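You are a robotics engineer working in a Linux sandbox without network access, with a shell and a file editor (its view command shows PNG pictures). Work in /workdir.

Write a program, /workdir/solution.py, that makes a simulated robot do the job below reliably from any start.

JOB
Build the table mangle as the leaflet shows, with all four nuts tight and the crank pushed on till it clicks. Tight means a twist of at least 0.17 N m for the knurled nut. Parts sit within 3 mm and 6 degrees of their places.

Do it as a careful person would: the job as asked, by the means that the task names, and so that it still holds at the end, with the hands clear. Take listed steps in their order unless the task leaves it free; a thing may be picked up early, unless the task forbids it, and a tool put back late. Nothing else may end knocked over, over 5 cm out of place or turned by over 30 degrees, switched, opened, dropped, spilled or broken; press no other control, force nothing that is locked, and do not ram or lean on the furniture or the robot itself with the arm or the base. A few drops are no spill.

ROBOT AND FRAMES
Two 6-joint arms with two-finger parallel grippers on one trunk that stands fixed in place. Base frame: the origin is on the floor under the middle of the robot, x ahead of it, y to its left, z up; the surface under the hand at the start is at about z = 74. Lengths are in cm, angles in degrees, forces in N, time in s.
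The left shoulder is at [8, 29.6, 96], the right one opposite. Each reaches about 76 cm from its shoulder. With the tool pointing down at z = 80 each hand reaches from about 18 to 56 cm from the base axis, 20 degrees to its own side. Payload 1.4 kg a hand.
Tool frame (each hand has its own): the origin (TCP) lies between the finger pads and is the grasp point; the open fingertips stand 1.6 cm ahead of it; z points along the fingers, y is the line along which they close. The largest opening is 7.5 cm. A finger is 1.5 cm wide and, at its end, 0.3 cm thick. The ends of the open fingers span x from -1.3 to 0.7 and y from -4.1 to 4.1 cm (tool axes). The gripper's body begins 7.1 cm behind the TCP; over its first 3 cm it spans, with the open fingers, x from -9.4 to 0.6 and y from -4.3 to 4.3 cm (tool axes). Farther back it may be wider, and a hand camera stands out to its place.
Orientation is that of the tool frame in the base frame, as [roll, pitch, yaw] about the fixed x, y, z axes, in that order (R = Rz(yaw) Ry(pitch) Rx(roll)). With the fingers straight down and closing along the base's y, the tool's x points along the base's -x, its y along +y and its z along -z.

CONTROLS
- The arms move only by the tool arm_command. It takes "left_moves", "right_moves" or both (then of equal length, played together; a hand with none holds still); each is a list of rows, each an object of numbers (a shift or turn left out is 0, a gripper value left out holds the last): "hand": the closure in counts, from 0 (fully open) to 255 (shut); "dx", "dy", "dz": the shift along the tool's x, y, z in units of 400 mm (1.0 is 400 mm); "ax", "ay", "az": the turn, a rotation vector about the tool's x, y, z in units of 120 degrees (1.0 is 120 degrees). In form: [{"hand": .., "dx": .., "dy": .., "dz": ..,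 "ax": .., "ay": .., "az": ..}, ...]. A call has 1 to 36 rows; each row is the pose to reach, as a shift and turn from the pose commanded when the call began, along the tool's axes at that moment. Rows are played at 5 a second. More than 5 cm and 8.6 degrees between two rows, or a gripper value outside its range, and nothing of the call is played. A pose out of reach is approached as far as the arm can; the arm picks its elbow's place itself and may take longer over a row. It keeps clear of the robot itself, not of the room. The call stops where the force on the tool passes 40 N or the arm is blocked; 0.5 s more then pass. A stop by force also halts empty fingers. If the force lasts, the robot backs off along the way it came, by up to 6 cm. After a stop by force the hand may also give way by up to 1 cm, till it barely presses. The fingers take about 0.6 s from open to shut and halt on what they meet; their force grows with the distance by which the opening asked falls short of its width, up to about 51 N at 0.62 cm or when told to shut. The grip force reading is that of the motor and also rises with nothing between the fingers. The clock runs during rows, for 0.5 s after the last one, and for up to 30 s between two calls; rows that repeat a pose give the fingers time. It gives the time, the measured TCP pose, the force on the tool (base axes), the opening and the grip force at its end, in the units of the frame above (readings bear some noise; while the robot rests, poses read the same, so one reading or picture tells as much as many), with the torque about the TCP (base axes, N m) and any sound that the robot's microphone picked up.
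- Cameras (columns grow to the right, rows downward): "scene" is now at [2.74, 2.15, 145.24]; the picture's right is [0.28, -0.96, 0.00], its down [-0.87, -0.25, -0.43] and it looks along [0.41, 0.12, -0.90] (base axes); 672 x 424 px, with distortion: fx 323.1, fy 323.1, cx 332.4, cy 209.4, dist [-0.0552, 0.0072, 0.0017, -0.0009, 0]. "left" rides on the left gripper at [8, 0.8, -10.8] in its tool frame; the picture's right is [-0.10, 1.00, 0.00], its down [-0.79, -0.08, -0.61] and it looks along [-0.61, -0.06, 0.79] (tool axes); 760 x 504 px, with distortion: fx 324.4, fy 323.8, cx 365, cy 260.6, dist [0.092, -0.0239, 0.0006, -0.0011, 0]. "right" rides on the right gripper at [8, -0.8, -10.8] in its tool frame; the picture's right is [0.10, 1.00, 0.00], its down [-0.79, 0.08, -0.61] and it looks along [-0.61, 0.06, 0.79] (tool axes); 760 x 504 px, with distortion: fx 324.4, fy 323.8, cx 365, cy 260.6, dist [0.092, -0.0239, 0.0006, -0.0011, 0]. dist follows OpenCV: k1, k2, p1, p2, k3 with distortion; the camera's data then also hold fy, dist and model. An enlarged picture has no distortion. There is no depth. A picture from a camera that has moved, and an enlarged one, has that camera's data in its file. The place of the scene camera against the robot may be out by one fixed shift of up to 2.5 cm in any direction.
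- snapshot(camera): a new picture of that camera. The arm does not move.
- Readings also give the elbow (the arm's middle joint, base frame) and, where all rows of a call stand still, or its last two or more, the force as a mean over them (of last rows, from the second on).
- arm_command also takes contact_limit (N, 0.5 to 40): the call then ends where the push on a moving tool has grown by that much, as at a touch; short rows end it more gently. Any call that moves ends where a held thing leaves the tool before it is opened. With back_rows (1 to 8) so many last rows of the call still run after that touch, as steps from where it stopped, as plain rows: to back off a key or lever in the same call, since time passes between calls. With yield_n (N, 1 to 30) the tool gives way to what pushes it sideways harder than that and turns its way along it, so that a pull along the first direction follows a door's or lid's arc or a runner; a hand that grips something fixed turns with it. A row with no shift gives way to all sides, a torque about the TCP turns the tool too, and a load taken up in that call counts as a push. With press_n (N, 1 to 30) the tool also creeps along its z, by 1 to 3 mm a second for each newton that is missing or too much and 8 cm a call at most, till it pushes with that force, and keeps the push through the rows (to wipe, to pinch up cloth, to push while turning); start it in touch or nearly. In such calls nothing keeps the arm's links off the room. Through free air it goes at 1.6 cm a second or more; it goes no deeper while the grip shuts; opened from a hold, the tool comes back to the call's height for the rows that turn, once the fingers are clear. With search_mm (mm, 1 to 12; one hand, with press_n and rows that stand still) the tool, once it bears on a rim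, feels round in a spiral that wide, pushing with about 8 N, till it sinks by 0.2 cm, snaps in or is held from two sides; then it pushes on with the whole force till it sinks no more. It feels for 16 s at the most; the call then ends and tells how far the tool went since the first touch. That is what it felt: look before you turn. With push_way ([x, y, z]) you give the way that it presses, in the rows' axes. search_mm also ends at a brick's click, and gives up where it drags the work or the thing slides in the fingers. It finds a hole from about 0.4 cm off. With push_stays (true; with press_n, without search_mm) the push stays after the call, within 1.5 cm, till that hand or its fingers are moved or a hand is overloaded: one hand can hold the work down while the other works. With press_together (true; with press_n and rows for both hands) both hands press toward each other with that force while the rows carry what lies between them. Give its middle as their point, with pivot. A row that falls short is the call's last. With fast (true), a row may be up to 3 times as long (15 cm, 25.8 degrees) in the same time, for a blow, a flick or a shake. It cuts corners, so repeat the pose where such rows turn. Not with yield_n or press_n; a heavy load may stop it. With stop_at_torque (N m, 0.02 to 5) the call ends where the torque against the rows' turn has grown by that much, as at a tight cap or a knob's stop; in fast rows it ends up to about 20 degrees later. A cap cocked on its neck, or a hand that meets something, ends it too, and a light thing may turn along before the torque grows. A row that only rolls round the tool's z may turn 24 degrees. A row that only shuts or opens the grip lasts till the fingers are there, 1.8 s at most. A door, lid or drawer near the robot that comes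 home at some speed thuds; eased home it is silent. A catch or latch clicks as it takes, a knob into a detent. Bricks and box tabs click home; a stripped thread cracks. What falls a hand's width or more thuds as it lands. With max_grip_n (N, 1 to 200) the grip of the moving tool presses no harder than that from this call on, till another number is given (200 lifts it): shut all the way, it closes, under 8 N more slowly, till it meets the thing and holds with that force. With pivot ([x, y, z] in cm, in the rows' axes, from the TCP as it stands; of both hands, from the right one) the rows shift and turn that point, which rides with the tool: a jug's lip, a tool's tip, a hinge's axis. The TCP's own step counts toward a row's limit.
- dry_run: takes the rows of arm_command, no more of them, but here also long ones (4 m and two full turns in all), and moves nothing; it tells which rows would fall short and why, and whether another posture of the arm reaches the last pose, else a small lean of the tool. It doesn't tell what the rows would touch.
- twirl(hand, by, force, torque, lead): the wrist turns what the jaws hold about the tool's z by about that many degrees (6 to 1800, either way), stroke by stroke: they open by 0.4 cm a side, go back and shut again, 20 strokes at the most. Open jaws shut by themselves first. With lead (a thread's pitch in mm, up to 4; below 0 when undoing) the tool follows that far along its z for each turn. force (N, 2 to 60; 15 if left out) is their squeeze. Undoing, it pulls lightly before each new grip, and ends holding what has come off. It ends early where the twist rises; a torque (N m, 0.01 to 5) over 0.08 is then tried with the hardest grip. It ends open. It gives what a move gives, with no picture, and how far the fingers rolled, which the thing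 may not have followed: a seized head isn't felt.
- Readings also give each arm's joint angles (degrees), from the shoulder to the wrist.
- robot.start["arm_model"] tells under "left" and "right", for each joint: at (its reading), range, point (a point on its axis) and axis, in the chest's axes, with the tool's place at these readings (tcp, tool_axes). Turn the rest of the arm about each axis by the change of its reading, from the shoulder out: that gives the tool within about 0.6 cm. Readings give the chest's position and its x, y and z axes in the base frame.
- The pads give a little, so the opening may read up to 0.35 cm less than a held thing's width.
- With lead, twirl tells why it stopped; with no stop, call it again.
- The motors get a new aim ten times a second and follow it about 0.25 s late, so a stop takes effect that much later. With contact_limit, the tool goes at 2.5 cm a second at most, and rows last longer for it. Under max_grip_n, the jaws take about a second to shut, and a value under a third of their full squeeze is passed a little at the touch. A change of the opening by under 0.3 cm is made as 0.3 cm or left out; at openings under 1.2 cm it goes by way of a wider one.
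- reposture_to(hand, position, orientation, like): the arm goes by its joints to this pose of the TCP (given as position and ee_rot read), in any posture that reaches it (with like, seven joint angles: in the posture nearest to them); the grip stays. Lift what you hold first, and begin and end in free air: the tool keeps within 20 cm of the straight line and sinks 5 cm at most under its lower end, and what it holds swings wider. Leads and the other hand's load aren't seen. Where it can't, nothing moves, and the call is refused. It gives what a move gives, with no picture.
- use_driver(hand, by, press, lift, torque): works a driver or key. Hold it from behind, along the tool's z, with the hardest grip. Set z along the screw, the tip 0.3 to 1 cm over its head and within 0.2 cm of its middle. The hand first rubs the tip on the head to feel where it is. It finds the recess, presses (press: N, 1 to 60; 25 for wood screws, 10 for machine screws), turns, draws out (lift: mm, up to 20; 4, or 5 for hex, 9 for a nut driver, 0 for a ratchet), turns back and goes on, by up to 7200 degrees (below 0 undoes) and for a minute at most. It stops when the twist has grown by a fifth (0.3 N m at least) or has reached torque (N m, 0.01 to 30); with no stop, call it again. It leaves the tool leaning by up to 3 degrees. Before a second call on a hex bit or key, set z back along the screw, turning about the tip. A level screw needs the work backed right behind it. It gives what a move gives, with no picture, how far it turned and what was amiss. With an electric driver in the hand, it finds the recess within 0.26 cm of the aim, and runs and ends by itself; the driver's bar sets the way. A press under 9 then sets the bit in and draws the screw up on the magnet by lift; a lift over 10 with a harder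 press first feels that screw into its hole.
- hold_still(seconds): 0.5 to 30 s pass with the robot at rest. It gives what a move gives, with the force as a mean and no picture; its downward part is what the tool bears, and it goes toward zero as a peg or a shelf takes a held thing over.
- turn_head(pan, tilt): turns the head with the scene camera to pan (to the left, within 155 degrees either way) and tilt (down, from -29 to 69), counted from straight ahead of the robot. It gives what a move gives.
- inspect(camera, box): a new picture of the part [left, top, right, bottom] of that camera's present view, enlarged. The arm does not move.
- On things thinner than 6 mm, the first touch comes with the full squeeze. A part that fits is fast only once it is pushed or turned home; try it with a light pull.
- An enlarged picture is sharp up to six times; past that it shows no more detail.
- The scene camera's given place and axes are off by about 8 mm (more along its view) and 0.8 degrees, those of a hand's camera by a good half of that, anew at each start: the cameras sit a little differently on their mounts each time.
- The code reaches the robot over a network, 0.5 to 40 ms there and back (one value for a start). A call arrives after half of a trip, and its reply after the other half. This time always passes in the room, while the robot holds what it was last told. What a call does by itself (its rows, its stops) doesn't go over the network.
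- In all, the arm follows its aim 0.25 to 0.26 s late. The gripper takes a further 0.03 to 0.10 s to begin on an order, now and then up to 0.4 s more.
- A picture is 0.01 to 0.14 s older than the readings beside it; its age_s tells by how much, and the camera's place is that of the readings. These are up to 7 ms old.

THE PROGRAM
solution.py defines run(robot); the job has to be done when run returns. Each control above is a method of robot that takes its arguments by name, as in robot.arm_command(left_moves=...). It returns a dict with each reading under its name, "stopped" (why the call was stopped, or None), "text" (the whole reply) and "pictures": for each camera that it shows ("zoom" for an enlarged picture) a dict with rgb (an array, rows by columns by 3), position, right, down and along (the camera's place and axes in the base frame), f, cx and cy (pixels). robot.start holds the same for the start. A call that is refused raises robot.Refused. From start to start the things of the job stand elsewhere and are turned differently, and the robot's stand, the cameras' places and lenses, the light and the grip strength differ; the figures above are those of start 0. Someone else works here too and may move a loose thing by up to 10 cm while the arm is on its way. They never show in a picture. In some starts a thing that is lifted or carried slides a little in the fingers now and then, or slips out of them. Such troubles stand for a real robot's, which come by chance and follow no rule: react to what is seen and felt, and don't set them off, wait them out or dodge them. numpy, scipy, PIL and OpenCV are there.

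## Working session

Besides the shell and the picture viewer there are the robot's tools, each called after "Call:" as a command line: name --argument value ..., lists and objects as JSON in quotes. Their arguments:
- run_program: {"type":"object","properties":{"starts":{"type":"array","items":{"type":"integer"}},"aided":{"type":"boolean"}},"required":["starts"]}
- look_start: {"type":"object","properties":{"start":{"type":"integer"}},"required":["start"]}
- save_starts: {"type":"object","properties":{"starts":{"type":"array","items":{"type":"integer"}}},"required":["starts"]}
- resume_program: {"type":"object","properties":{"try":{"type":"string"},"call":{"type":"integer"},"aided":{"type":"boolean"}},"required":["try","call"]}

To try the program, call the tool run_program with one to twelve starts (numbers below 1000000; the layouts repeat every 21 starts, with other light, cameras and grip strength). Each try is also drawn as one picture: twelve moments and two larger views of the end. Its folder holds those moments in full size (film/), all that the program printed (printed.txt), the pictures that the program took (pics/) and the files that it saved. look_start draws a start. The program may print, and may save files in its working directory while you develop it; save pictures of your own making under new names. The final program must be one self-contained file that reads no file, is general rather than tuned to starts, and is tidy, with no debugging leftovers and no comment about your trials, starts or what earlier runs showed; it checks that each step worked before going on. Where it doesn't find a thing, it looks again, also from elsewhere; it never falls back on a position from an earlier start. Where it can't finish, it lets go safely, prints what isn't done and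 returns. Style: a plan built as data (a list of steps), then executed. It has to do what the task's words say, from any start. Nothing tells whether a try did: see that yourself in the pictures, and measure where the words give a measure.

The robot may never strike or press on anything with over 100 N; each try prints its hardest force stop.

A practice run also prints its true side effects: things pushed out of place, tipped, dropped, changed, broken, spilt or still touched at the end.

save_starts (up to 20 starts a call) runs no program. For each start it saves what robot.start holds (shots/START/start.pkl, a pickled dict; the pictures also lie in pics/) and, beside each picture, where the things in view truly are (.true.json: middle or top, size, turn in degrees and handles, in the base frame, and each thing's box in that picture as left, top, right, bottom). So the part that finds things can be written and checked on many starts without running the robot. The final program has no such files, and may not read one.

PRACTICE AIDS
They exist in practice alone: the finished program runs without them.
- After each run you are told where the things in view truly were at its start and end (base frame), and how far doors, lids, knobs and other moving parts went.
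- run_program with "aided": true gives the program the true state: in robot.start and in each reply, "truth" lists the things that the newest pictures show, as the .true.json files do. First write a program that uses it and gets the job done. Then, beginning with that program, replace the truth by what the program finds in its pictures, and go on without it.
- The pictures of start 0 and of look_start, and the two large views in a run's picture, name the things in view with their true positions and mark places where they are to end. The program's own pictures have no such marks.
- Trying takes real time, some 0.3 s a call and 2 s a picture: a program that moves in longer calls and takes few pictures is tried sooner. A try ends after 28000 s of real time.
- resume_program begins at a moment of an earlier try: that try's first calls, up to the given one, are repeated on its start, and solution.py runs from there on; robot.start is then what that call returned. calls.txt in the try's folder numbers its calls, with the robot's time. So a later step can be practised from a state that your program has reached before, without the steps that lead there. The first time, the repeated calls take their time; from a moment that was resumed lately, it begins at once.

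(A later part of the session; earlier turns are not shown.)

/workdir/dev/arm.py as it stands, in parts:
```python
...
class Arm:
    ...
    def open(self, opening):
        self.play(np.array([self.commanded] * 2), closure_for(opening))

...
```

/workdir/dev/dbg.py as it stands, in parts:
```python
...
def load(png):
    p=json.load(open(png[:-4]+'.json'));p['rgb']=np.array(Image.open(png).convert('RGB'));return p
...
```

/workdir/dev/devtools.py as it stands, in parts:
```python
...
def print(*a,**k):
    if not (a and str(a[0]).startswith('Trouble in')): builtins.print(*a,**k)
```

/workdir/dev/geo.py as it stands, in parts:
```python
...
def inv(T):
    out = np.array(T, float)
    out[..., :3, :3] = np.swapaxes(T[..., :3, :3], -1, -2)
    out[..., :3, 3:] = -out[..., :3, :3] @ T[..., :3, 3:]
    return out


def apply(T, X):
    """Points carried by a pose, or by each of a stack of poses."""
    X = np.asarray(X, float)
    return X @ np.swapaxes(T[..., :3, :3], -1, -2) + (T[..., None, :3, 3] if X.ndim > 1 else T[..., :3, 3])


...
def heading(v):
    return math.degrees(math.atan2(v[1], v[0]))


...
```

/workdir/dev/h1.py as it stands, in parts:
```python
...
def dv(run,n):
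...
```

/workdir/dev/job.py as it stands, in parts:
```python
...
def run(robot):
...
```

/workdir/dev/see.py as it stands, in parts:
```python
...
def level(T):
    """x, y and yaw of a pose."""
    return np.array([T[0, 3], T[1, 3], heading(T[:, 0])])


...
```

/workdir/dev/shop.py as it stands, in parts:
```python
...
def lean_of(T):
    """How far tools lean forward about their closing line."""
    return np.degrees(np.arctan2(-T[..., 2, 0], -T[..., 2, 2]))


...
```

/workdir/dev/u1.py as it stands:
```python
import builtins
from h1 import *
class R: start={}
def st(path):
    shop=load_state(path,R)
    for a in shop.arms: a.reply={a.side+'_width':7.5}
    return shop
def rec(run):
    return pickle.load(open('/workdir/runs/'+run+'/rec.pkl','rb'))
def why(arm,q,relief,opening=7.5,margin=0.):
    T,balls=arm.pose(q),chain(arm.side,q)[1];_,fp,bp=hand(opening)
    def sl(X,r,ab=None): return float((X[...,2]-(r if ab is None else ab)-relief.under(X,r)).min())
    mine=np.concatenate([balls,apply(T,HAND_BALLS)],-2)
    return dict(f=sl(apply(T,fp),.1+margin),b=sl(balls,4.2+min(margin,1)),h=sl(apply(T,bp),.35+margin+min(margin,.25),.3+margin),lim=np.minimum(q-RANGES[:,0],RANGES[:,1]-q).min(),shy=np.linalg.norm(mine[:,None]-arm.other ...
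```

View /tmp/m45.png

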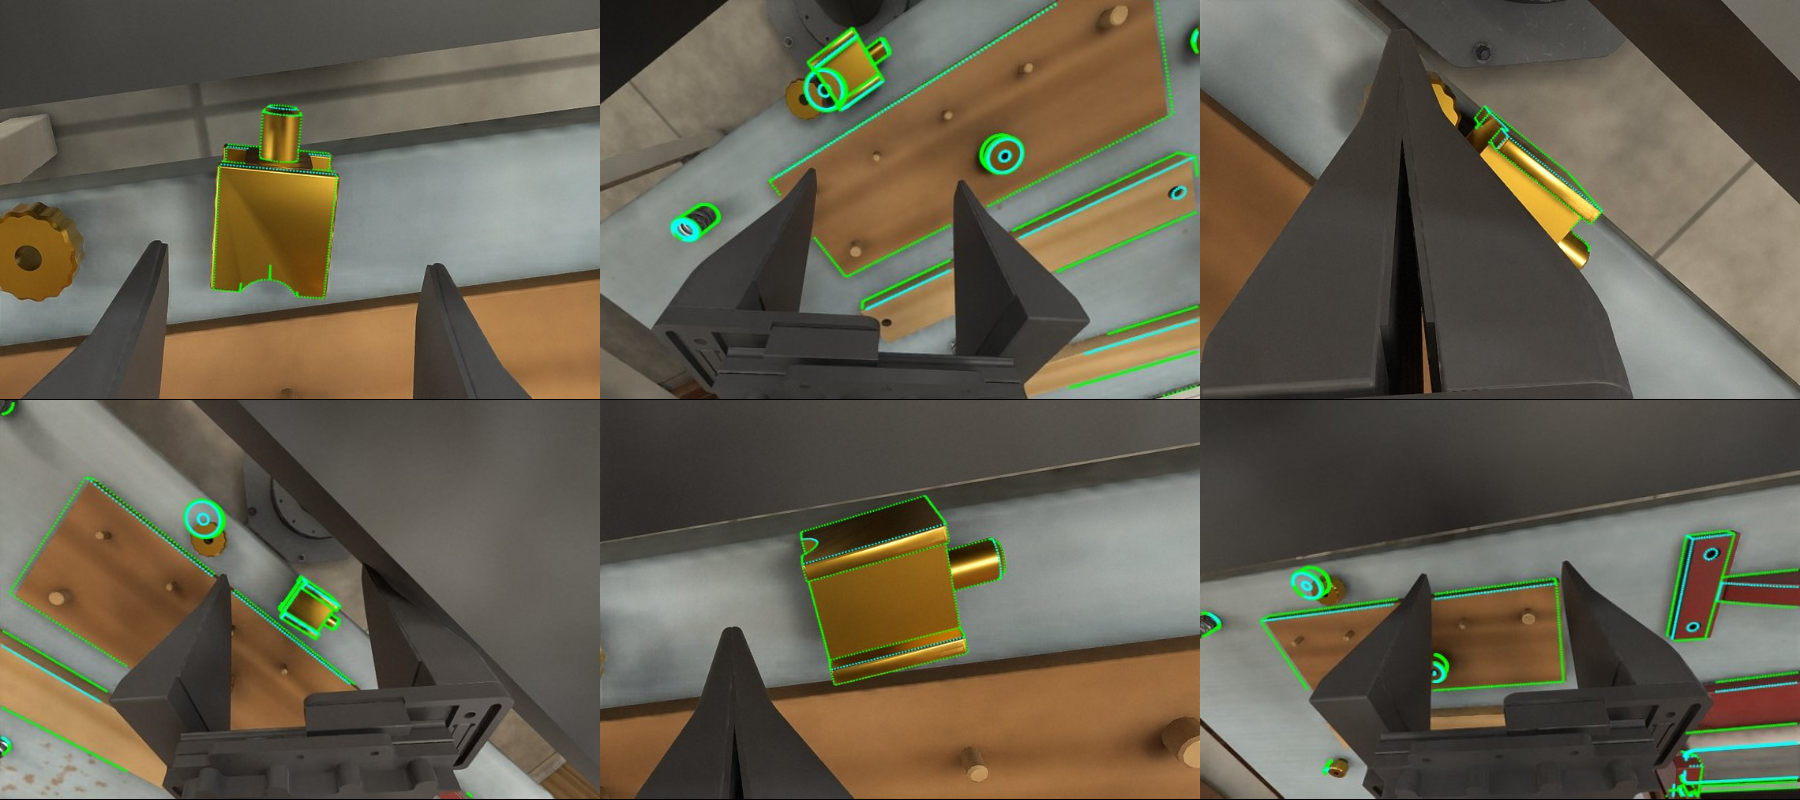

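```bash
cd /workdir/dev; cat find.py; sed -n 95,159p parts.py
```

```text
from see import *
from functools import lru_cache, reduce

# ---------------------------------------------------------------- what is where

TABLE_MIDDLE = table_grid(1, (30, -20), (62, 65)).reshape(-1, 3)
ON_CRADLE = 0.9
PLAIN = (*ROLLERS, PAN, CRANK)
FRAME_SIDES = Shape(FRAME.shape.solids[1:], spacing=5.)


class Stock:
    """The things that have been found, and the table that they lie on."""

    def __init__(self):
        self.things, self.ghosts, self.outline, self.dropped = [], [], None, False
        self.grid = table_grid(1.)
        self.seen = np.zeros(self.grid.shape[:2], bool)

    def of_kind(self, *kinds):
        return [t for t in self.things if t.kind in kinds]

    def missing(self, kinds=PARTS):
        return [kind for kind in kinds if len(self.of_kind(kind)) < kind.count]

    @property
    def frame(self):
        return self.of_kind(FRAME)[0]

    @property
    def assembly(self):
        return [self.frame] + [t for t in self.things if t.place is not None]

    def set_frame(self, T):
        self.frame.T = T
        for thing in self.things:
            if thing.place is not None:
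                thing.T = T @ thing.place

    def carry(self, T):
        """Moves the whole map."""
        for thing in self.things:
            thing.T = T @ thing.T
        self.outline = apply(T, section(self.outline, 2, TABLE))[:, :2]

    def in_frame(self, thing):
        """Whether a loose thing has come to lie in or on the frame."""
        return (np.abs(apply(inv(self.frame.T), thing.centre)[:2]) < (15, 7.5)).all() or thing.centre[2] > TABLE + 5

    def believable(self, thing):
        """Whether a find is good enough.

        It has to be better where finds of its kind have come to nothing, and while a thing like it is missing as well."""
        count = sum(t.kind is thing.kind and np.linalg.norm(t.centre - thing.centre) < 1 + t.shape.radius for t in self.ghosts)
        return thing.score > 0.3 + 0.08 * max(0, count - 1) + 0.14 * (thing.kind in PLAIN and len(self.missing(PLAIN)) > 1)

    def clashes(self, thing):
        """Whether a find reaches into the leaflet, whose drawings may look like parts."""
        points = apply(thing.T, thing.kind.skin)
        return any(np.mean(t.shape.distance(apply(inv(t.T), points)) < 0) > 0.15 for t in self.of_kind(LEAFLET))

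    def cover(self, thing):
        """The things that may hide parts of a thing."""
        return [(t.shape, t.T, 0.05) for t in self.things
                if t is not thing and np.linalg.norm(t.centre - thing.centre) < t.shape.radius + thing.shape.radius + 12]

    def ground(self, points):
        """Points set down on the table, or on the flat things that lie there."""
        out = np.array(points, float)
        out[..., 2] = TABLE
        for thing in self.of_kind(PEG_BOARD, BOARD, CRADLE, FRAME):
            if thing.place is None:
                corners = thing.shape.solids[0].corners
                over = (np.abs(apply(inv(thing.T), out)[..., :2]) < corners.max(0)[:2]).all(-1)
                out[..., 2] = np.where(over, np.maximum(out[..., 2], thing.T[2, 3] + corners[:, 2].max()), out[..., 2])
        return out

    def screen(self, scan, *without):
        """Hides the known things in a scan, but for the flat ones that others may lie on."""
        for thing in self.things:
            flat = thing.kind in (BOARD, PEG_BOARD) and thing.place is None or thing.kind is PAN and self.dropped
            if thing not in without and not flat and not (thing.kind is CRADLE and self.missing(ROLLERS)):
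                shape = FRAME_SIDES if thing.kind is FRAME and self.dropped else thing.shape
                scan.hide(shape, thing.T, 0.25 * scan.scale(thing.centre))

    def find_large(self, scan, kind, height=0.1):
        """Adds the missing things of one kind that a scan shows."""
        step = 1.4 if kind is LEAFLET else 0.7
        spots = table_grid(step).reshape(-1, 3)
        spots = spots[(inset(self.outline, spots) > (-1 if kind is PAN else -3)) & (self.ground(spots)[:, 2] < TABLE + 1.3)]
        uv = scan.view.project(spots + (0, 0, 1 if kind is FRAME else kind.shape.centre[2]))
        reach = 3 * scan.scale(scan.view.on_plane(scan.view.size / 2, TABLE)) if kind in (CRANK, RAIL) else 3
        painted = cv2.morphologyEx((scan.paint(kind.paint) & ~scan.hidden).astype(np.uint8), cv2.MORPH_OPEN, disc(2.5))
        spots = spots[(lookup(cv2.dilate(painted, np.ones((int(2 * reach),) * 2)), uv) > 0) & scan.view.inside(uv, -100)]
        if kind in ROLLERS:
            spots = spots + (0, 0, ON_CRADLE)
        found = scan.best(kind, spots, 0.7 * step, 7 + kind.count, height=height) if len(spots) else []
        trace('large', kind.name, *[t.score for t in found[:4]])  #DEV
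        for thing in found:
            apart = all(np.linalg.norm(thing.centre - t.centre) > 4 for t in self.things if t.kind is not CRADLE)
            if self.missing([kind]) and self.believable(thing) and apart and not self.clashes(thing):
                self.things.append(thing)
                if kind not in (BOARD, PEG_BOARD):
                    scan.hide(thing.shape, thing.T, 0.25 * scan.scale(thing.centre))
        rollers = [t.T for t in self.of_kind(*ROLLERS) if t.place is None]
        if len(rollers) == 2 and gap(*rollers)[0] < 12 and self.missing([CRADLE]):
            middle = np.mean(rollers, 0)[:3, 3]
            self.things.append(Thing(CRADLE, on_table([middle[0], middle[1], heading(rollers[0][:, 0])])))
            scan.hide(CRADLE.shape, self.things[-1].T, 0.8 * scan.scale(middle))

    def landings(self, kind, spot, n=12000):
        """Poses in which a large part that has fallen near some spot may have come to rest on the other things."""
        rng, relief = np.random.default_rng(0), Relief([(t.shape, t.T) for t in self.things], False)
        points = kind.skin[::1 + len(kind.skin) // 150] - kind.shape.centre
        centres = np.c_[rng.normal(spot[:2], 5, (n, 2)), np.zeros(n)]
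        yaws, rests = spin(2, rng.uniform(0, 2 * np.pi, n)), np.array(kind.rests)[rng.integers(len(kind.rests), size=n), :3, :3]
        T, tilts = np.tile(shift(z=np.inf), (n, 1, 1)), np.zeros((n, 2))
        for change in [(0, 0)] + [size * way for size in (0.3, 0.25, 0.2, 0.1, 0.05, 0.025) for way in circle(1, n=4)]:
            R = yaws @ spin(1, tilts[:, 0] + change[0]) @ spin(0, tilts[:, 1] + change[1]) @ rests
            X = points @ R.transpose(0, 2, 1) + centres[:, None]
            height = (relief.under(X, 0.1) - X[..., 2]).max(1)
            lower = height < T[:, 2, 3]
            T[lower, :3] = np.concatenate([R, np.c_[centres[:, :2], height][..., None]], -1)[lower]
            tilts[lower] += change
        return T

    def find_fallen(self, scan, kind, spot):
        """The large part that a scan shows lying on or against other things near some spot, or None."""
        T, view, others = self.landings(kind, spot), scan.view, self.of_kind(kind)
        paint = reduce(np.minimum, [1 - 0.7 * (view.mask(t.shape, t.T) > 0) for t in others], np.where(scan.hidden, 0.55, scan.paint(kind.paint)))
        share = lookup(paint, view.project(apply(T, kind.skin[::1 + len(kind.skin) // 100]))).mean(1)
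        starts, cover = [T[k] for k in np.argsort(-share)[:500] if share[k] > 0.45], [(t.shape, t.T, 0.05) for t in self.assembly]
        if not starts:
            return None
        score, T, _ = best_fit([view], kind.shape, starts, stiffness(0.7, 4.), 0.45, cover, 12, 0.1)
        shown = len(in_sight(view, kind.shape, T, cover, 9999)[0]) / len(kind.shape.outline(apply(inv(T), scan.eye))[0])
        thing = Thing(kind, T, score * min(1., 2 * shown) - 0.1)
        trace('fallen', kind.name, score, shown, thing.centre, view=view, items=[(kind.shape, T)])  #DEV
        return thing if self.believable(thing) and all(np.linalg.norm(thing.centre - t.centre) > 4 for t in others) else None

    def sunk(self, thing):
        """How deep a thing reaches into the table or the flat things on it."""
        points = apply(thing.T, thing.shape.points[::7])
        flats = [t for t in self.of_kind(PEG_BOARD, BOARD) if t.place is None]
        return max([TABLE - points[:, 2].min()] + [-t.shape.distance(apply(inv(t.T), points)).min() for t in flats])

    def identify(self, scan, paint, point, spread, count=3):
        """The small part of some paint that fits best near a point: lying level, or else tipped on an edge."""
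        steps = np.arange(-spread, spread + 0.01, 0.2)
        spots = self.ground(point + np.array([(a, b, 0) for a in steps for b in steps]))
        around = section(circle(1.8 + spread / 2), 2, 0)
        uphill = (self.ground(point + around)[:, 2] - TABLE) @ around
        found = []
        for kind in [kind for kind in PARTS if kind.small and kind.paint == paint]:
            for height in np.unique(spots[:, 2].round(1)):
                found += [(t.score, t) for t in scan.best(kind, spots[spots[:, 2].round(1) == height], 0.2, count, height=0.01, tilt=0.3)]
            if np.linalg.norm(uphill) > 0.5 and kind is not SPRING and max(found, default=(0,), key=lambda f: f[0])[0] < 0.72:
                for angle in (14, 30):
                    tip = pose(rot(unit(np.cross(uphill, (0, 0, 1))) * math.radians(angle)))
                    found += [(t.score - 0.06, t) for t in scan.best(kind, spots * (1, 1, 0) + (0, 0, TABLE), 0.2, count, tip, 0.1, 10)]
        return max(found, key=lambda f: f[0] - 0.15 * (self.sunk(f[1]) > 0.35), default=(0, None))[1]

    def find_small(self, scan, enlarge=None):
        """Adds the missing small parts that a scan shows; enlarge gives a closer scan of a place."""
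        found = []
        for paint in sorted({kind.paint for kind in self.missing() if kind.small}):
            for point in scan.blobs(paint):
                thing = self.identify(scan, paint, point, 1.)
                if thing and thing.score > 0.15 and enlarge:
                    thing = self.identify(enlarge(thing.centre), paint, thing.centre, 0.6, 3)
                found += [thing] if thing else []
        found.sort(key=lambda t: -t.score)
        trace('small', *['%s %.2f' % (t.kind.name[:3], t.score) for t in found])  #DEV
        for thing in found:
            apart = all(np.linalg.norm(thing.centre - t.centre) > 1.7 for t in self.things if t.kind.small)
            if self.missing([thing.kind]) and self.believable(thing) and apart:
                self.things.append(thing)
    return shift(*-apply(T, shape.centre)[:2], -apply(T, shape.corners)[:, 2].min()) @ T


class Kind:
    """A sort of thing: its shape and paint, the turns that leave it unchanged, its grips and how it can lie."""

    def __init__(self, name, count, shape, paint, turns, grips=(), ups=((0, 0, 1),), spare=1.6):
        self.name, self.count, self.shape, self.paint, self.turns = name, count, shape, paint, np.array(turns)
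        grips = [g for g in grips if shape.distance(apply(g[0], finger_skin(g[1] + 0.4))).min() > 0]
        self.grips, self.widths, self.costs = (np.array([g[k] for g in grips]) for k in range(3))
        self.spare, self.small = spare, shape.radius < 4
        self.skin = skin(shape.solids, 0.9)
        self.rests = [set_down(shape, pose(Rotation.align_vectors([(0, 0, 1)], [up])[0].as_matrix())) for up in unit(ups)]
        self.stands = [T for T in self.rests if np.abs(T[2, :3]).max() > 0.99]

    def turned_over(self, T):
        return T @ shift(z=self.shape.hi[2]) @ turn_x(180)

    def nearest(self, T, other):
        """Of the poses that look the same as T, the one that is turned least from another."""
        T = min(T @ self.turns, key=lambda U: gap(U, other)[1])
        axis = np.abs(unit(rvec(self.turns[1]))) if len(self.turns) > 2 else np.zeros(3)
        return T @ pose(rot(axis * rvec(inv(T) @ other)))

    def yaws(self, rest, step):
        """Headings that all give a different look in one way of lying."""
        same = sum(abs((rest @ T @ inv(rest))[2, 2] - 1) < 1e-6 for T in self.turns)
        return np.linspace(0, 360 / same, math.ceil(360 / same / step), endpoint=False) if same < 8 else [0.]


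ANY_LEAN, SOME_LEAN = range(-165, 181, 15), range(-30, 46, 5)
ABOUT_X, ABOUT_Z = [turn_x(a) for a in range(0, 360, 15)], [turn_z(a) for a in range(0, 360, 15)]
ALONG = [(x, 0) for x in (0, 2, -2, 4, -4)]
STRAIGHT, ACROSS = np.eye(4), turn_z(90)
BLOCK_UPS = [(0, 0, 1), (0, 1, 0), (1, 0, 0)]
WOOD_HEIGHT = 2.2

FRAME = Kind('frame', 1, frame_shape(), 'red', HALF_TURN,
             [(T @ grip, width, cost) for T in HALF_TURN for s in (1, -1) for grip, width, cost in
              pinches([(s * CHEEK, -BOARD_PEG, 7.1)], ACROSS, 1.6, (43, 50, 57), (0.3,)) +
              pinches([(s * CHEEK, BOARD_PEG, 7.1)], ACROSS, 1.6, (-30, -45), (0.3,)) +
              pinches([(s * CHEEK, -2.6, 12)], ACROSS, 2., (50, 60, 70), (0.2,), 1.) +
              pinches([(s * CHEEK, 2.6, 12)], ACROSS, 2., (-30, -45), (0.2,), 1.) +
              pinches([(-CHEEK, s * 2.45, 12.2)], STRAIGHT, 3.1, (62,), (-0.4,), 1.5) +
              pinches([(-CHEEK, s * 2.45, 14.)], STRAIGHT, 3.1, (40,), (0.,), 2.) +
              pinches([(CHEEK, s * 2.45, 12)], STRAIGHT, 3.1, (-35, -45), (0.,), 1.5)], spare=1.1)
PAN = Kind('drip pan', 1, pan_shape(), 'white', HALF_TURN,
           [g for lean in SOME_LEAN for g in pinches([(x + lean / 5.7, 0, 1.2) for x in (-0.2, 0.7, 0.05, 0.45, -0.5, 1.)], STRAIGHT, 5.4, [lean])],
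           spare=1.8)
WOOD = Kind('wooden bearing', 2, Shape(bearing_solids(0, WOOD_HEIGHT), spacing=0.07), 'brown', HALF_TURN,
            pinches([(0, 0, 1.3), (0, 0, 1.65), (0, 0, 0.9)], ACROSS, 3., ANY_LEAN, (0.65, 1.)) +
            pinches([(1.1, 0, 1.1), (-1.1, 0, 1.1)], STRAIGHT, 2.8, ANY_LEAN, (0.65, 1.), 1.), BLOCK_UPS)
BRASS = Kind('brass bearing', 2, Shape(bearing_solids(3.03, 0.05) + rod(2, (0, 0), 0.46, 3.03, 4.23, bevel=(0, 0.12)), spacing=0.07),
             'brass', HALF_TURN, pinches([(0, 0, 2.), (0, 0, 2.4), (0, 0, 1.5)], ACROSS, 3., ANY_LEAN, (0.65, 1.)) +
             pinches([(1.1, 0, 1.6), (-1.1, 0, 1.6)], STRAIGHT, 2.8, ANY_LEAN, (0.65, 1.), 1.), BLOCK_UPS)
DRIVE_ROLLER = Kind('drive roller', 1, roller_shape(True), 'black', ABOUT_X,
                    [g for flip in HALF_TURN for g in pinches([(x, 0, 0) for x in (0.3, 1.8, -1.2)], flip, 5., SOME_LEAN, (0.,))])
TOP_ROLLER = Kind('top roller', 1, roller_shape(False), 'cream', ABOUT_X + [turn_z(180) @ T for T in ABOUT_X],
                  pinches([(x, 0, 0) for x in (0, 1.5, -1.5)], STRAIGHT, 5., SOME_LEAN, (0.,)))
SPRING = Kind('spring', 2, Shape(rod(2, (0, 0), 0.88, 0, 2.6, bevel=(0.07, 0.07)), [ring(circle(0.61), 2, z) for z in (0, 2.6)],
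                                 spacing=0.06, doubt=0.25),
              'steel', ABOUT_Z + [shift(z=2.6) @ turn_x(180) @ T for T in ABOUT_Z],
              [g for lean in (*range(-90, 91, 15), 23, 50) for g in
               pinches([(0, 0, 1.7), (0, 0, 1.3)], STRAIGHT, 1.8, [lean], (0.5, 0.9), min(3, ((lean - 38) / 12) ** 2))],
              [(0, 0, 1), (1, 0, 0)])
```

```bash
cd /workdir; python3 - <<'E'
import glob,re
num=lambda s:[float(x) for x in re.findall(r'-?\d+\.\d+',s)]
for f in sorted(glob.glob('runs/05[4589]_*/log.txt')):
    on=False;seq=[]
    for l in open(f):
        if 'STEP 22' in l: on=True
        if 'STEP 23' in l: on=False
        if not on: continue
        if ' lower ' in l:
            v=num(l)
            if v[0]>1.5: seq.append('%.2f'%v[1])
            else: seq[-1]+='>%.2f'%v[1]
        if ' verify ' in l: seq.append('V'+str(num(l)[1:]))
        if 'TROUBLE' in l: seq.append('T')
    if seq: print(f[5:18],' '.join(s if len(s)!=4 else '.' for s in seq))
E
W=150 ./L 059_start143 1451 1600 ' (sided|room|rest|side|rock|stroke|ERR|drag|frame|small|refine|lower|held|align) ' | grep -E "legs|nudge|fallen|confirm" | cut -c1-110| head -40; grep -E " crank" runs/059_start143/log.txt | head -8 | cut -c1-150; grep "STATE map" runs/05[89]*/log.txt runs/031*/log.txt | awk '{printf "%s %s; ",substr($1,6,3),$5}'
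```

```text
054_start105/ . . . . . . . . . . . . . . . . . . T . . . . . . . . . . . . . . . . . . T 1.56>0.62>0.31 V[0.34, 0.03, 1.14] V[0.37, 0.06, 0.23]
054_start55/l . . . . . . . . . . 1.64>0.71>0.48 V[0.61, 0.06, 1.04]
054_start57/l T . . . . . . . 1.56>0.80>0.74 V[0.94, 0.38, 3.59]
054_start65/l T T T T T T T T T T T T T T
054_start79/l T T T 1.76>1.62 1.59>0.83>0.58 V[1.0, 0.14, 3.12]
054_start93/l 1.80>1.64 . 1.79>0.78>0.44 V[1.08, 0.47, 5.64]
055_start122/ T 1.52>0.63>0.42 V[1.18, 0.14, 0.49] V[-0.22, 0.11, 1.72] V[-0.19, 0.09, 0.09] T T 1.53>0.68>0.43 V[2.08, 0.16, 0.27] V[1.12, 0.09, 0.71] V[1.28, 0.09, 0.67] T T T T T T T T T T T T T T T T T T T T T
055_start20/l T . . 1.62>0.59>0.41 V[0.47, 0.19, 2.11]
058_start68/l T . 1.77>0.86>0.51 V[0.73, 0.19, 1.74]
058_start71/l T . . . . . . 1.60>0.76>0.47 V[1.15, 0.25, 3.67]
058_start73/l . . . . . . . . . . . . . . . . . . T . . . . . . . . . . . . . . . . . . T 1.68>1.60 1.54>0.64>0.47 V[0.59, 0.17, 1.72] V[0.45, 0.39, 2.44]
058_start74/l . . 1.76>0.85>0.66 V[0.79, 0.06, 1.35]
058_start75/l . . . . . . . . . . . . . . . . . . T . . . . . . . 1.59>0.70>0.66 V[0.9, 0.13, 1.89]
058_start82/l T . 1.79>0.83>0.56 V[1.25, 0.19, 3.7]
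059_start121/ . . . . . . 1.63>0.63>0.51 V[1.17, 0.27, 3.04]
059_start133/ T . . 1.75>0.79>0.72 V[1.11, 0.2, 3.44]
059_start143/ T T T T T T T T . . . . . . . . . . . . . . . . . . T 1.76>1.13 . . . . . . . . . . . . . . . . . T . . . . . . . . . . . . . . . . . . T 1.65>1.50 1.65>1.45 1.59>0.76>0.57 V[1.13, 0.55, 5.63] V[1.21, 0.53, 6.74] V[1.21, 0.55, 6.95] T T T T T T T T T T T T T
059_start85/l T . . . . . . . . . . 1.54>0.61>0.38 V[0.6, 0.2, 1.78]
c1451 confirm crank .02 1.00
c1463 fallen crank .24 .33 [-5.01 46.05 75.18] #494
c1472 legs crank 2 left leans .12 0 [-20.89 63.70 75.29] [-7.49 68.90 75.28]
c1476 confirm crank .01 1.00
c1488 fallen crank .56 0 [-36.28 74.32 75.44] #501
c1494 legs crank 1 left leans 25.00 25.24 [8.61 84.82 75.37] [43.02 38.24 82.15]
c1498 confirm crank .18 1.00
c1510 fallen crank .01 .02 [1.22 80.73 75.16] #507
c1513 legs crank 2 left leans 30.02 30 [11.49 87.52 75.68] [-1.28 70.16 75.28]
c1517 confirm crank .69 1.00
c1530 legs crank 1 left leans 5.00 5.24 [-6.00 73.00 75.28] [43.02 38.24 82.15]
c1534 confirm crank .33 1.00
c18 large crank 0.37 0.37 0.26 0.24
c99 large crank 0.36 0.00 0.00 0.00
c110 missing drive roller top roller crank #18
c113 large crank 0.35 0.35 0.27 0.20
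c113 missing drive roller top roller crank #19
c117 large crank 0.48 0.48 0.45 0.45
c184 crank end [37.95 52.84 108.49] [30.00 2.55 0.59] 1.00
c184 crank end [37.95 52.84 -71.51] [4.74 1.26 1.18] 1.00
058 real=407; 058 real=357; 058 real=393; 058 real=388; 058 real=364; 058 real=352; 058 real=380; 059 real=398; 059 real=348; 059 real=360; 059 real=438; 059 real=345; 059 real=511; 059 real=333; 031 real=610; 031 real=590; 031 real=619; 031 real=718; 031 real=615; 031 real=687; 031 real=737; 031 real=658; 031 real=636; 031 real=687; 
```

```bash
cd /workdir/dev; export PYTHONPATH=.:$PYTHONPATH; grep -n "def dv" -A12 h1.py | head -30; cat > /tmp/cr.py <<'E'
from u1 import *
import glob,re
num=lambda s:[float(x) for x in re.findall(r'-?\d+\.\d+',s)]
for f in sorted(glob.glob('/workdir/runs/05[4589]_*/log.txt')):
    on=False;att=[];run=f.split('/')[-2]
    for l in open(f):
        if 'STEP 22' in l: on=True
        if 'STEP 23' in l: on=False
        if not on: continue
        if 'gripped crank' in l: att.append(dict(n=0,ok=None,held=None,g=num(l)))
        if ' held crank' in l and att and att[-1]['n']==0: att[-1]['held']=(int(l.split('#')[1]),num(l))
        if ' lower ' in l:
            v=num(l)
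            if v[0]>1.5: att[-1]['n']+=1;att[-1]['last']=v[1:4]
            elif v[1]<1.2 and not att[-1]['ok']: att[-1]['ok']=(att[-1]['n'],att[-1]['last'],v[1:4])
    for a in att:
        if not a['n']: continue
        try:
            r=dv(run,a['held'][0]);view,items=r[0],r[1]
            T=items[0][1] if isinstance(items[0],tuple) else items[0]
            hub=apply(inv(view.tool)@T,(0,0,0));Fr=items[1][1] if isinstance(items[1],tuple) else items[1]
            ang=heading((inv(Fr)@T)[1:3,1])
        except Exception as e: hub=repr(e)[:40];ang=0
        builtins.print(run[:12],np.round(hub,1) if not isinstance(hub,str) else hub,round(ang),'n',a['n'],a['ok'],'held',a['held'][1],'gz',a['g'][0])
E
timeout 60 python3 /tmp/cr.py; grep -n "def crank_shape" -A10 parts.py;  grep -n "def roller_shape" -A10 parts.py; grep -n "def pinches" -A14 parts.py; grep -n "def bearing_solids" -A12 parts.py
```

```text
3:def dv(run,n):
4-    d='/workdir/runs/'+run;m=pickle.load(open(d+'/dbg/%03d.pkl'%n,'rb'))
5-    js=[(f,json.load(open(f))) for f in sorted(glob.glob(d+'/pics/*_zoom.json'))]
6-    ref=cv2.imread(d+'/dbg/%03d.jpg'%n).astype(float)
7-    c=[(np.abs(cv2.imread(f[:-4]+'png')-ref).mean(),f,j) for f,j in js if abs(j['f']-m['f'])<.6 and abs(j['cx']-m['c'][0])<.6 and abs(j['cy']-m['c'][1])<.6]
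8-    _,f,j=min(c,key=lambda x:x[0]);v=View(dict(j,rgb=cv2.imread(f[:-4]+'png')[...,::-1]),m['T'])
9-    v.tool,v.items,v.width,v.file=m['tool'],m['items'],m['width'],f
10-    if v.tool is not None: v.cover=[(hand(v.width)[0],v.tool,.12)]
11-    return v
12-if __name__=='__main__':
13-  out=[]
14-  for run,n in [('037_start33',170),('037_start30',56),('037_start37',28),('037_start33',172),('037_start33',190),('037_start30',52)]:
15-    v=dv(run,n);tool_=next(t for t in (pickle.load(open('/workdir/runs/%s/dbg/%03d.pkl'%(run,k),'rb'))['tool'] for k in range(n,0,-1)) if t is not None)
054_start105 TypeError("'View' object is not subscrip 0 n 18 None held [0.46, 0.14, -0.0, -0.43, -0.16, 1.84, 0.25] gz 2.52
054_start105 TypeError("'View' object is not subscrip 0 n 18 None held [0.56, 0.28, 0.01, 0.13, -0.09, 0.98, -0.07] gz 2.5
054_start105 TypeError("'View' object is not subscrip 0 n 1 (1, [1.56, 0.11, 0.05], [0.62, 0.09, 0.02]) held [0.49, 0.05, 0.0, -0.08, -0.11, 0.18, -0.03] gz 2.51
054_start55 TypeError("'View' object is not subscrip 0 n 11 (11, [1.64, 0.01, -0.06], [0.71, -0.01, -0.03]) held [0.51, 0.33, -0.0, -0.59, -0.25, 2.47, 0.01] gz 2.51
054_start57 TypeError("'View' object is not subscrip 0 n 8 (8, [1.56, -0.04, -0.09], [0.8, 0.01, -0.1]) held [0.4, -0.39, 0.0, -0.7, 0.14, 9.19, -0.09] gz 2.52
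054_start79 TypeError("'View' object is not subscrip 0 n 2 (2, [1.59, 0.04, -0.0], [0.83, 0.13, 0.0]) held [0.57, -0.13, -0.03, 0.25, 0.42, -0.29, 0.09] gz 2.52
054_start93 TypeError("'View' object is not subscrip 0 n 3 (3, [1.79, 0.11, 0.02], [0.78, 0.01, 0.06]) held [0.48, -0.11, 0.0, -0.06, -0.1, 4.55, 0.08] gz 2.5
055_start122 TypeError("'View' object is not subscrip 0 n 1 (1, [1.52, -0.09, 0.11], [0.63, -0.01, 0.11]) held [0.42, 0.2, 0.0, -0.36, 0.05, 0.02, 0.06] gz 2.51
055_start122 TypeError("'View' object is not subscrip 0 n 1 (1, [1.53, 0.07, -0.07], [0.68, 0.07, 0.01]) held [0.54, 0.14, 0.01, -0.18, -0.06, 1.49, -0.11] gz 2.51
055_start20 TypeError("'View' object is not subscrip 0 n 3 (3, [1.62, -0.02, 0.02], [0.59, -0.0, -0.04]) held [0.37, 0.23, -0.01, -0.54, 0.05, -0.18, 0.11] gz 2.52
058_start68 TypeError("'View' object is not subscrip 0 n 2 (2, [1.77, 0.06, -0.06], [0.86, 0.06, -0.08]) held [0.48, 0.03, 0.0, 0.12, -0.12, 0.79, -0.1] gz 2.51
058_start71 TypeError("'View' object is not subscrip 0 n 7 (7, [1.6, 0.01, -0.02], [0.76, 0.02, -0.02]) held [0.47, 0.19, 0.0, -0.39, -0.35, 2.17, -0.37] gz 2.51
058_start73 TypeError("'View' object is not subscrip 0 n 18 None held [0.48, -0.21, 0.02, -0.38, -0.17, 0.52, -0.15] gz 2.52
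058_start73 TypeError("'View' object is not subscrip 0 n 18 None held [0.5, 0.08, -0.0, -0.23, -0.1, 1.54, 0.17] gz 2.52
058_start73 TypeError("'View' object is not subscrip 0 n 2 (2, [1.54, 0.0, 0.03], [0.64, -0.06, 0.1]) held [0.5, -0.15, 0.0, -0.07, -0.06, 0.13, 0.0] gz 2.52
058_start74 TypeError("'View' object is not subscrip 0 n 3 (3, [1.76, 0.08, -0.05], [0.85, 0.05, -0.09]) held [0.47, 0.12, -0.01, -0.13, -0.16, 0.85, -0.24] gz 2.5
058_start75 TypeError("'View' object is not subscrip 0 n 18 None held [0.49, 0.05, -0.0, 0.03, -0.11, 0.94, -0.16] gz 2.48
058_start75 TypeError("'View' object is not subscrip 0 n 8 (8, [1.59, -0.03, 0.03], [0.7, -0.01, 0.03]) held [0.55, 0.12, -0.0, -0.09, -0.06, 0.48, -0.06] gz 2.5
058_start82 TypeError("'View' object is not subscrip 0 n 2 (2, [1.79, -0.0, -0.14], [0.83, -0.04, -0.11]) held [0.5, 0.2, -0.01, -0.05, -0.02, 1.37, 0.14] gz 2.51
059_start121 TypeError("'View' object is not subscrip 0 n 7 (7, [1.63, 0.02, -0.02], [0.63, -0.01, 0.02]) held [0.49, -0.02, 0.01, -0.19, -0.15, 1.33, -0.25] gz 2.5
059_start133 TypeError("'View' object is not subscrip 0 n 3 (3, [1.75, 0.05, -0.04], [0.79, 0.05, -0.02]) held [0.46, 0.03, -0.0, 0.03, -0.15, 0.59, -0.1] gz 2.52
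059_start143 TypeError("'View' object is not subscrip 0 n 18 None held [0.43, 0.2, 0.02, -0.35, -0.01, 2.62, 0.11] gz 2.52
059_start143 TypeError("'View' object is not subscrip 0 n 18 (1, [1.76, -0.09, -0.11], [1.13, 0.01, -0.11]) held [0.55, 0.12, 0.02, -0.16, 0.02, 0.26, -0.07] gz 2.52
059_start143 TypeError("'View' object is not subscrip 0 n 18 None held [0.49, 0.17, 0.02, -0.15, -0.06, -0.89, 0.01] gz 2.52
059_start143 TypeError("'View' object is not subscrip 0 n 3 (3, [1.59, 0.07, -0.06], [0.76, 0.12, -0.07]) held [0.56, -0.19, 0.0, -0.06, 0.16, 0.14, 0.13] gz 2.52
059_start85 TypeError("'View' object is not subscrip 0 n 11 (11, [1.54, -0.13, 0.07], [0.61, -0.1, 0.01]) held [0.47, 0.21, 0.01, -0.17, 0.14, -0.5, -0.4] gz 2.51
74:def crank_shape():
75-    arm = [(0.79, -1), (0.79, -6.08), (0, -6.63), (-0.79, -6.08), (-0.79, -1)]
76-    handle = [(2.9, 0.75), (3.4, 1.12), (5., 1.05), (7.7, 1.27), (8.85, 1.27), (9.45, 0.75)]
77-    solids = rod(0, (0, 0), 1.28, 0, 2.92, bevel=(0.06, 0.06)) + [prism(arm, 0, 2.25, 2.89)]
78-    solids += [cone(0, (0, -5.7), r0, r1, x0, x1, 'handle') for (x0, r0), (x1, r1) in zip(handle, handle[1:])]
79-    return Shape(solids, [ring(circle(0.74), 0, 0), ring(circle(1.28), 0, 2.12)], spacing=0.1)
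80-
81-
82-def pinches(centres, closing, width, leans, depths=(0.65,), cost=0.):
83-    """Grips as (tool pose in the part's frame, width, cost). closing turns the tool about the centre."""
84-    return [(shift(*centre) @ closing @ tool(0, lean) @ shift(0.05, 0, -depth), width, cost + 0.3 * i + 0.4 * j)
41:def roller_shape(long_end):
42-    solids = rod(0, (0, 0), 2.5, -10.8, 10.8, 'body', (0.2, 0.2)) + rod(0, (0, 0), 0.8, -10.8, -14.4, 'shaft', (0, 0.12))
43-    if long_end:
44-        solids += rod(0, (0, 0), 0.8, 10.8, 15.1, 'shaft') + rod(0, (0, 0), 0.6, 15.1, 17.2, 'shaft', (0, 0.12))
45-    else:
46-        solids += rod(0, (0, 0), 0.8, 10.8, 14.4, 'shaft', (0, 0.12))
47-    return Shape(solids, [ring(circle(1.7), 0, s * 10.8) for s in (1, -1)], spacing=0.2)
48-
49-
50-def rail_shape():
51-    x = np.linspace(-11.4, 11.4, 17)
82:def pinches(centres, closing, width, leans, depths=(0.65,), cost=0.):
83-    """Grips as (tool pose in the part's frame, width, cost). closing turns the tool about the centre."""
84-    return [(shift(*centre) @ closing @ tool(0, lean) @ shift(0.05, 0, -depth), width, cost + 0.3 * i + 0.4 * j)
85-            for i, centre in enumerate(centres) for lean in leans for j, depth in enumerate(depths)]
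86-
87-
88-@lru_cache(None)
89-def finger_skin(opening):
90-    return skin([s for s in fingers(opening) if s.tag == 'finger'], 0.6)
91-
92-
93-def set_down(shape, T):
94-    """A pose shifted so that the shape stands on the level plane with its middle over the origin."""
95-    return shift(*-apply(T, shape.centre)[:2], -apply(T, shape.corners)[:, 2].min()) @ T
96-
28:def bearing_solids(back, face):
29-    """Block with two flanges and a round seat in one face."""
30-    r, depth = 0.83, 0.37
31-    ys = np.linspace(-1, 1, 7) * math.sqrt(r * r - (r - depth) ** 2)
32-    zs = np.r_[face, face - np.sign(face - back) * (np.sqrt(r * r - ys ** 2) - r + depth), face]
33-    solids = []
34-    for x0, x1, half in ((-1.07, 1.07, 0.79), (1.07, 1.47, 1.33), (-1.47, -1.07, 1.33)):
35-        y = np.r_[-half, ys, half]
36-        solids += [prism([(y[i], back), (y[i + 1], back), (y[i + 1], zs[i + 1]), (y[i], zs[i])], 0, x0, x1)
37-                   for i in range(8)]
38-    return solids
39-
40-
```

```bash
cd /workdir/dev; export PYTHONPATH=.:$PYTHONPATH; python3 - <<'E'
s=open('/tmp/cr.py').read()
a=s.index("        try:");
s=s[:a]+'''        m=pickle.load(open('/workdir/runs/%s/dbg/%03d.pkl'%(run,a['held'][0]),'rb'))
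        g=lambda i:[x for x in i if isinstance(x,np.ndarray)][0] if isinstance(i,(tuple,list)) else i
        T,Fr=g(m['items'][0]),g(m['items'][1])
        hub=apply(inv(m['tool'])@T,(0,0,0));ang=heading((inv(Fr)@T)[1:3,1])
        builtins.print(run[:12],np.round(hub,1),round(ang),'lean',round(float(lean_of(m['tool']))),'n',a['n'],a['ok'] and a['ok'][0],a['held'][0],np.round(level(Fr)))
'''
open('/tmp/cr.py','w').write(s)
E
timeout 60 python3 /tmp/cr.py
```

```text
054_start105 [-7.7 -5.7  1.8] -90 lean 12 n 18 None 531 [  37.   18. -106.]
054_start105 [-4.3 -5.7  2.9] -90 lean 26 n 18 None 588 [  37.   18. -106.]
054_start105 [-6.2 -5.7  1.1] -60 lean 5 n 1 1 650 [  37.   18. -106.]
054_start55 [-7.5 -5.7  1.8] -90 lean 13 n 11 11 510 [  37.   16. -103.]
054_start57 [-7.9 -5.7  2.5] -90 lean 11 n 8 8 440 [ 38.  27. -98.]
054_start79 [-5.9 -5.8  6.4] -90 lean 44 n 2 2 788 [ 43.  19. -93.]
054_start93 [-8.  -5.7  1.9] -90 lean 9 n 3 3 572 [ 45.  12. -58.]
055_start122 [-7.8 -5.7  0.9] -90 lean 6 n 1 1 566 [ 36.  51. 144.]
055_start122 [-7.8  5.7  1.3] 105 lean 6 n 1 1 605 [ 36.  51. 143.]
055_start20 [-7.7 -5.7  1.4] -90 lean 9 n 3 3 431 [  43.   22. -101.]
058_start68 [-7.9 -5.7  2.2] -91 lean 11 n 2 2 441 [ 40.  21. -92.]
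058_start71 [-7.7 -5.6  1.9] -90 lean 12 n 7 7 499 [ 44.  30. -81.]
058_start73 [-8.1 -5.7  1.7] -90 lean 10 n 18 None 455 [  39.   13. -114.]
058_start73 [-7.8 -5.7  2. ] -90 lean 11 n 18 None 509 [  39.   13. -114.]
058_start73 [-5.2 -5.7  1. ] -60 lean 5 n 2 2 566 [  38.   13. -114.]
058_start74 [-7.8 -5.7  2. ] -90 lean 11 n 3 3 428 [  40.   16. -102.]
058_start75 [-7.9 -5.7  2.2] -90 lean 11 n 18 None 423 [  39.   20. -115.]
058_start75 [-4.2 -5.7  3.1] -90 lean 31 n 8 8 517 [  39.   20. -115.]
058_start82 [-7.7 -5.7  2.1] -90 lean 12 n 2 2 549 [ 45.  27. -89.]
059_start121 [-7.9 -5.7  2. ] -90 lean 11 n 7 7 458 [ 43.  19. -95.]
059_start133 [-7.9 -5.7  2.1] -90 lean 11 n 3 3 476 [ 37.  14. -95.]
059_start143 [-7.7 -5.7  1.3] -105 lean 7 n 18 None 537 [ 38.  53. -71.]
059_start143 [-6.1 -5.7  1. ] -60 lean 5 n 18 1 648 [ 38.  53. -72.]
059_start143 [-7.9 -5.7  1. ] -105 lean 3 n 18 None 713 [ 38.  53. -71.]
059_start143 [-4.8 -5.7  2.6] -105 lean 25 n 3 3 804 [ 38.  53. -71.]
059_start85 [-7.8 -5.6  1.7] -90 lean 9 n 11 11 567 [  42.   16. -102.]
```

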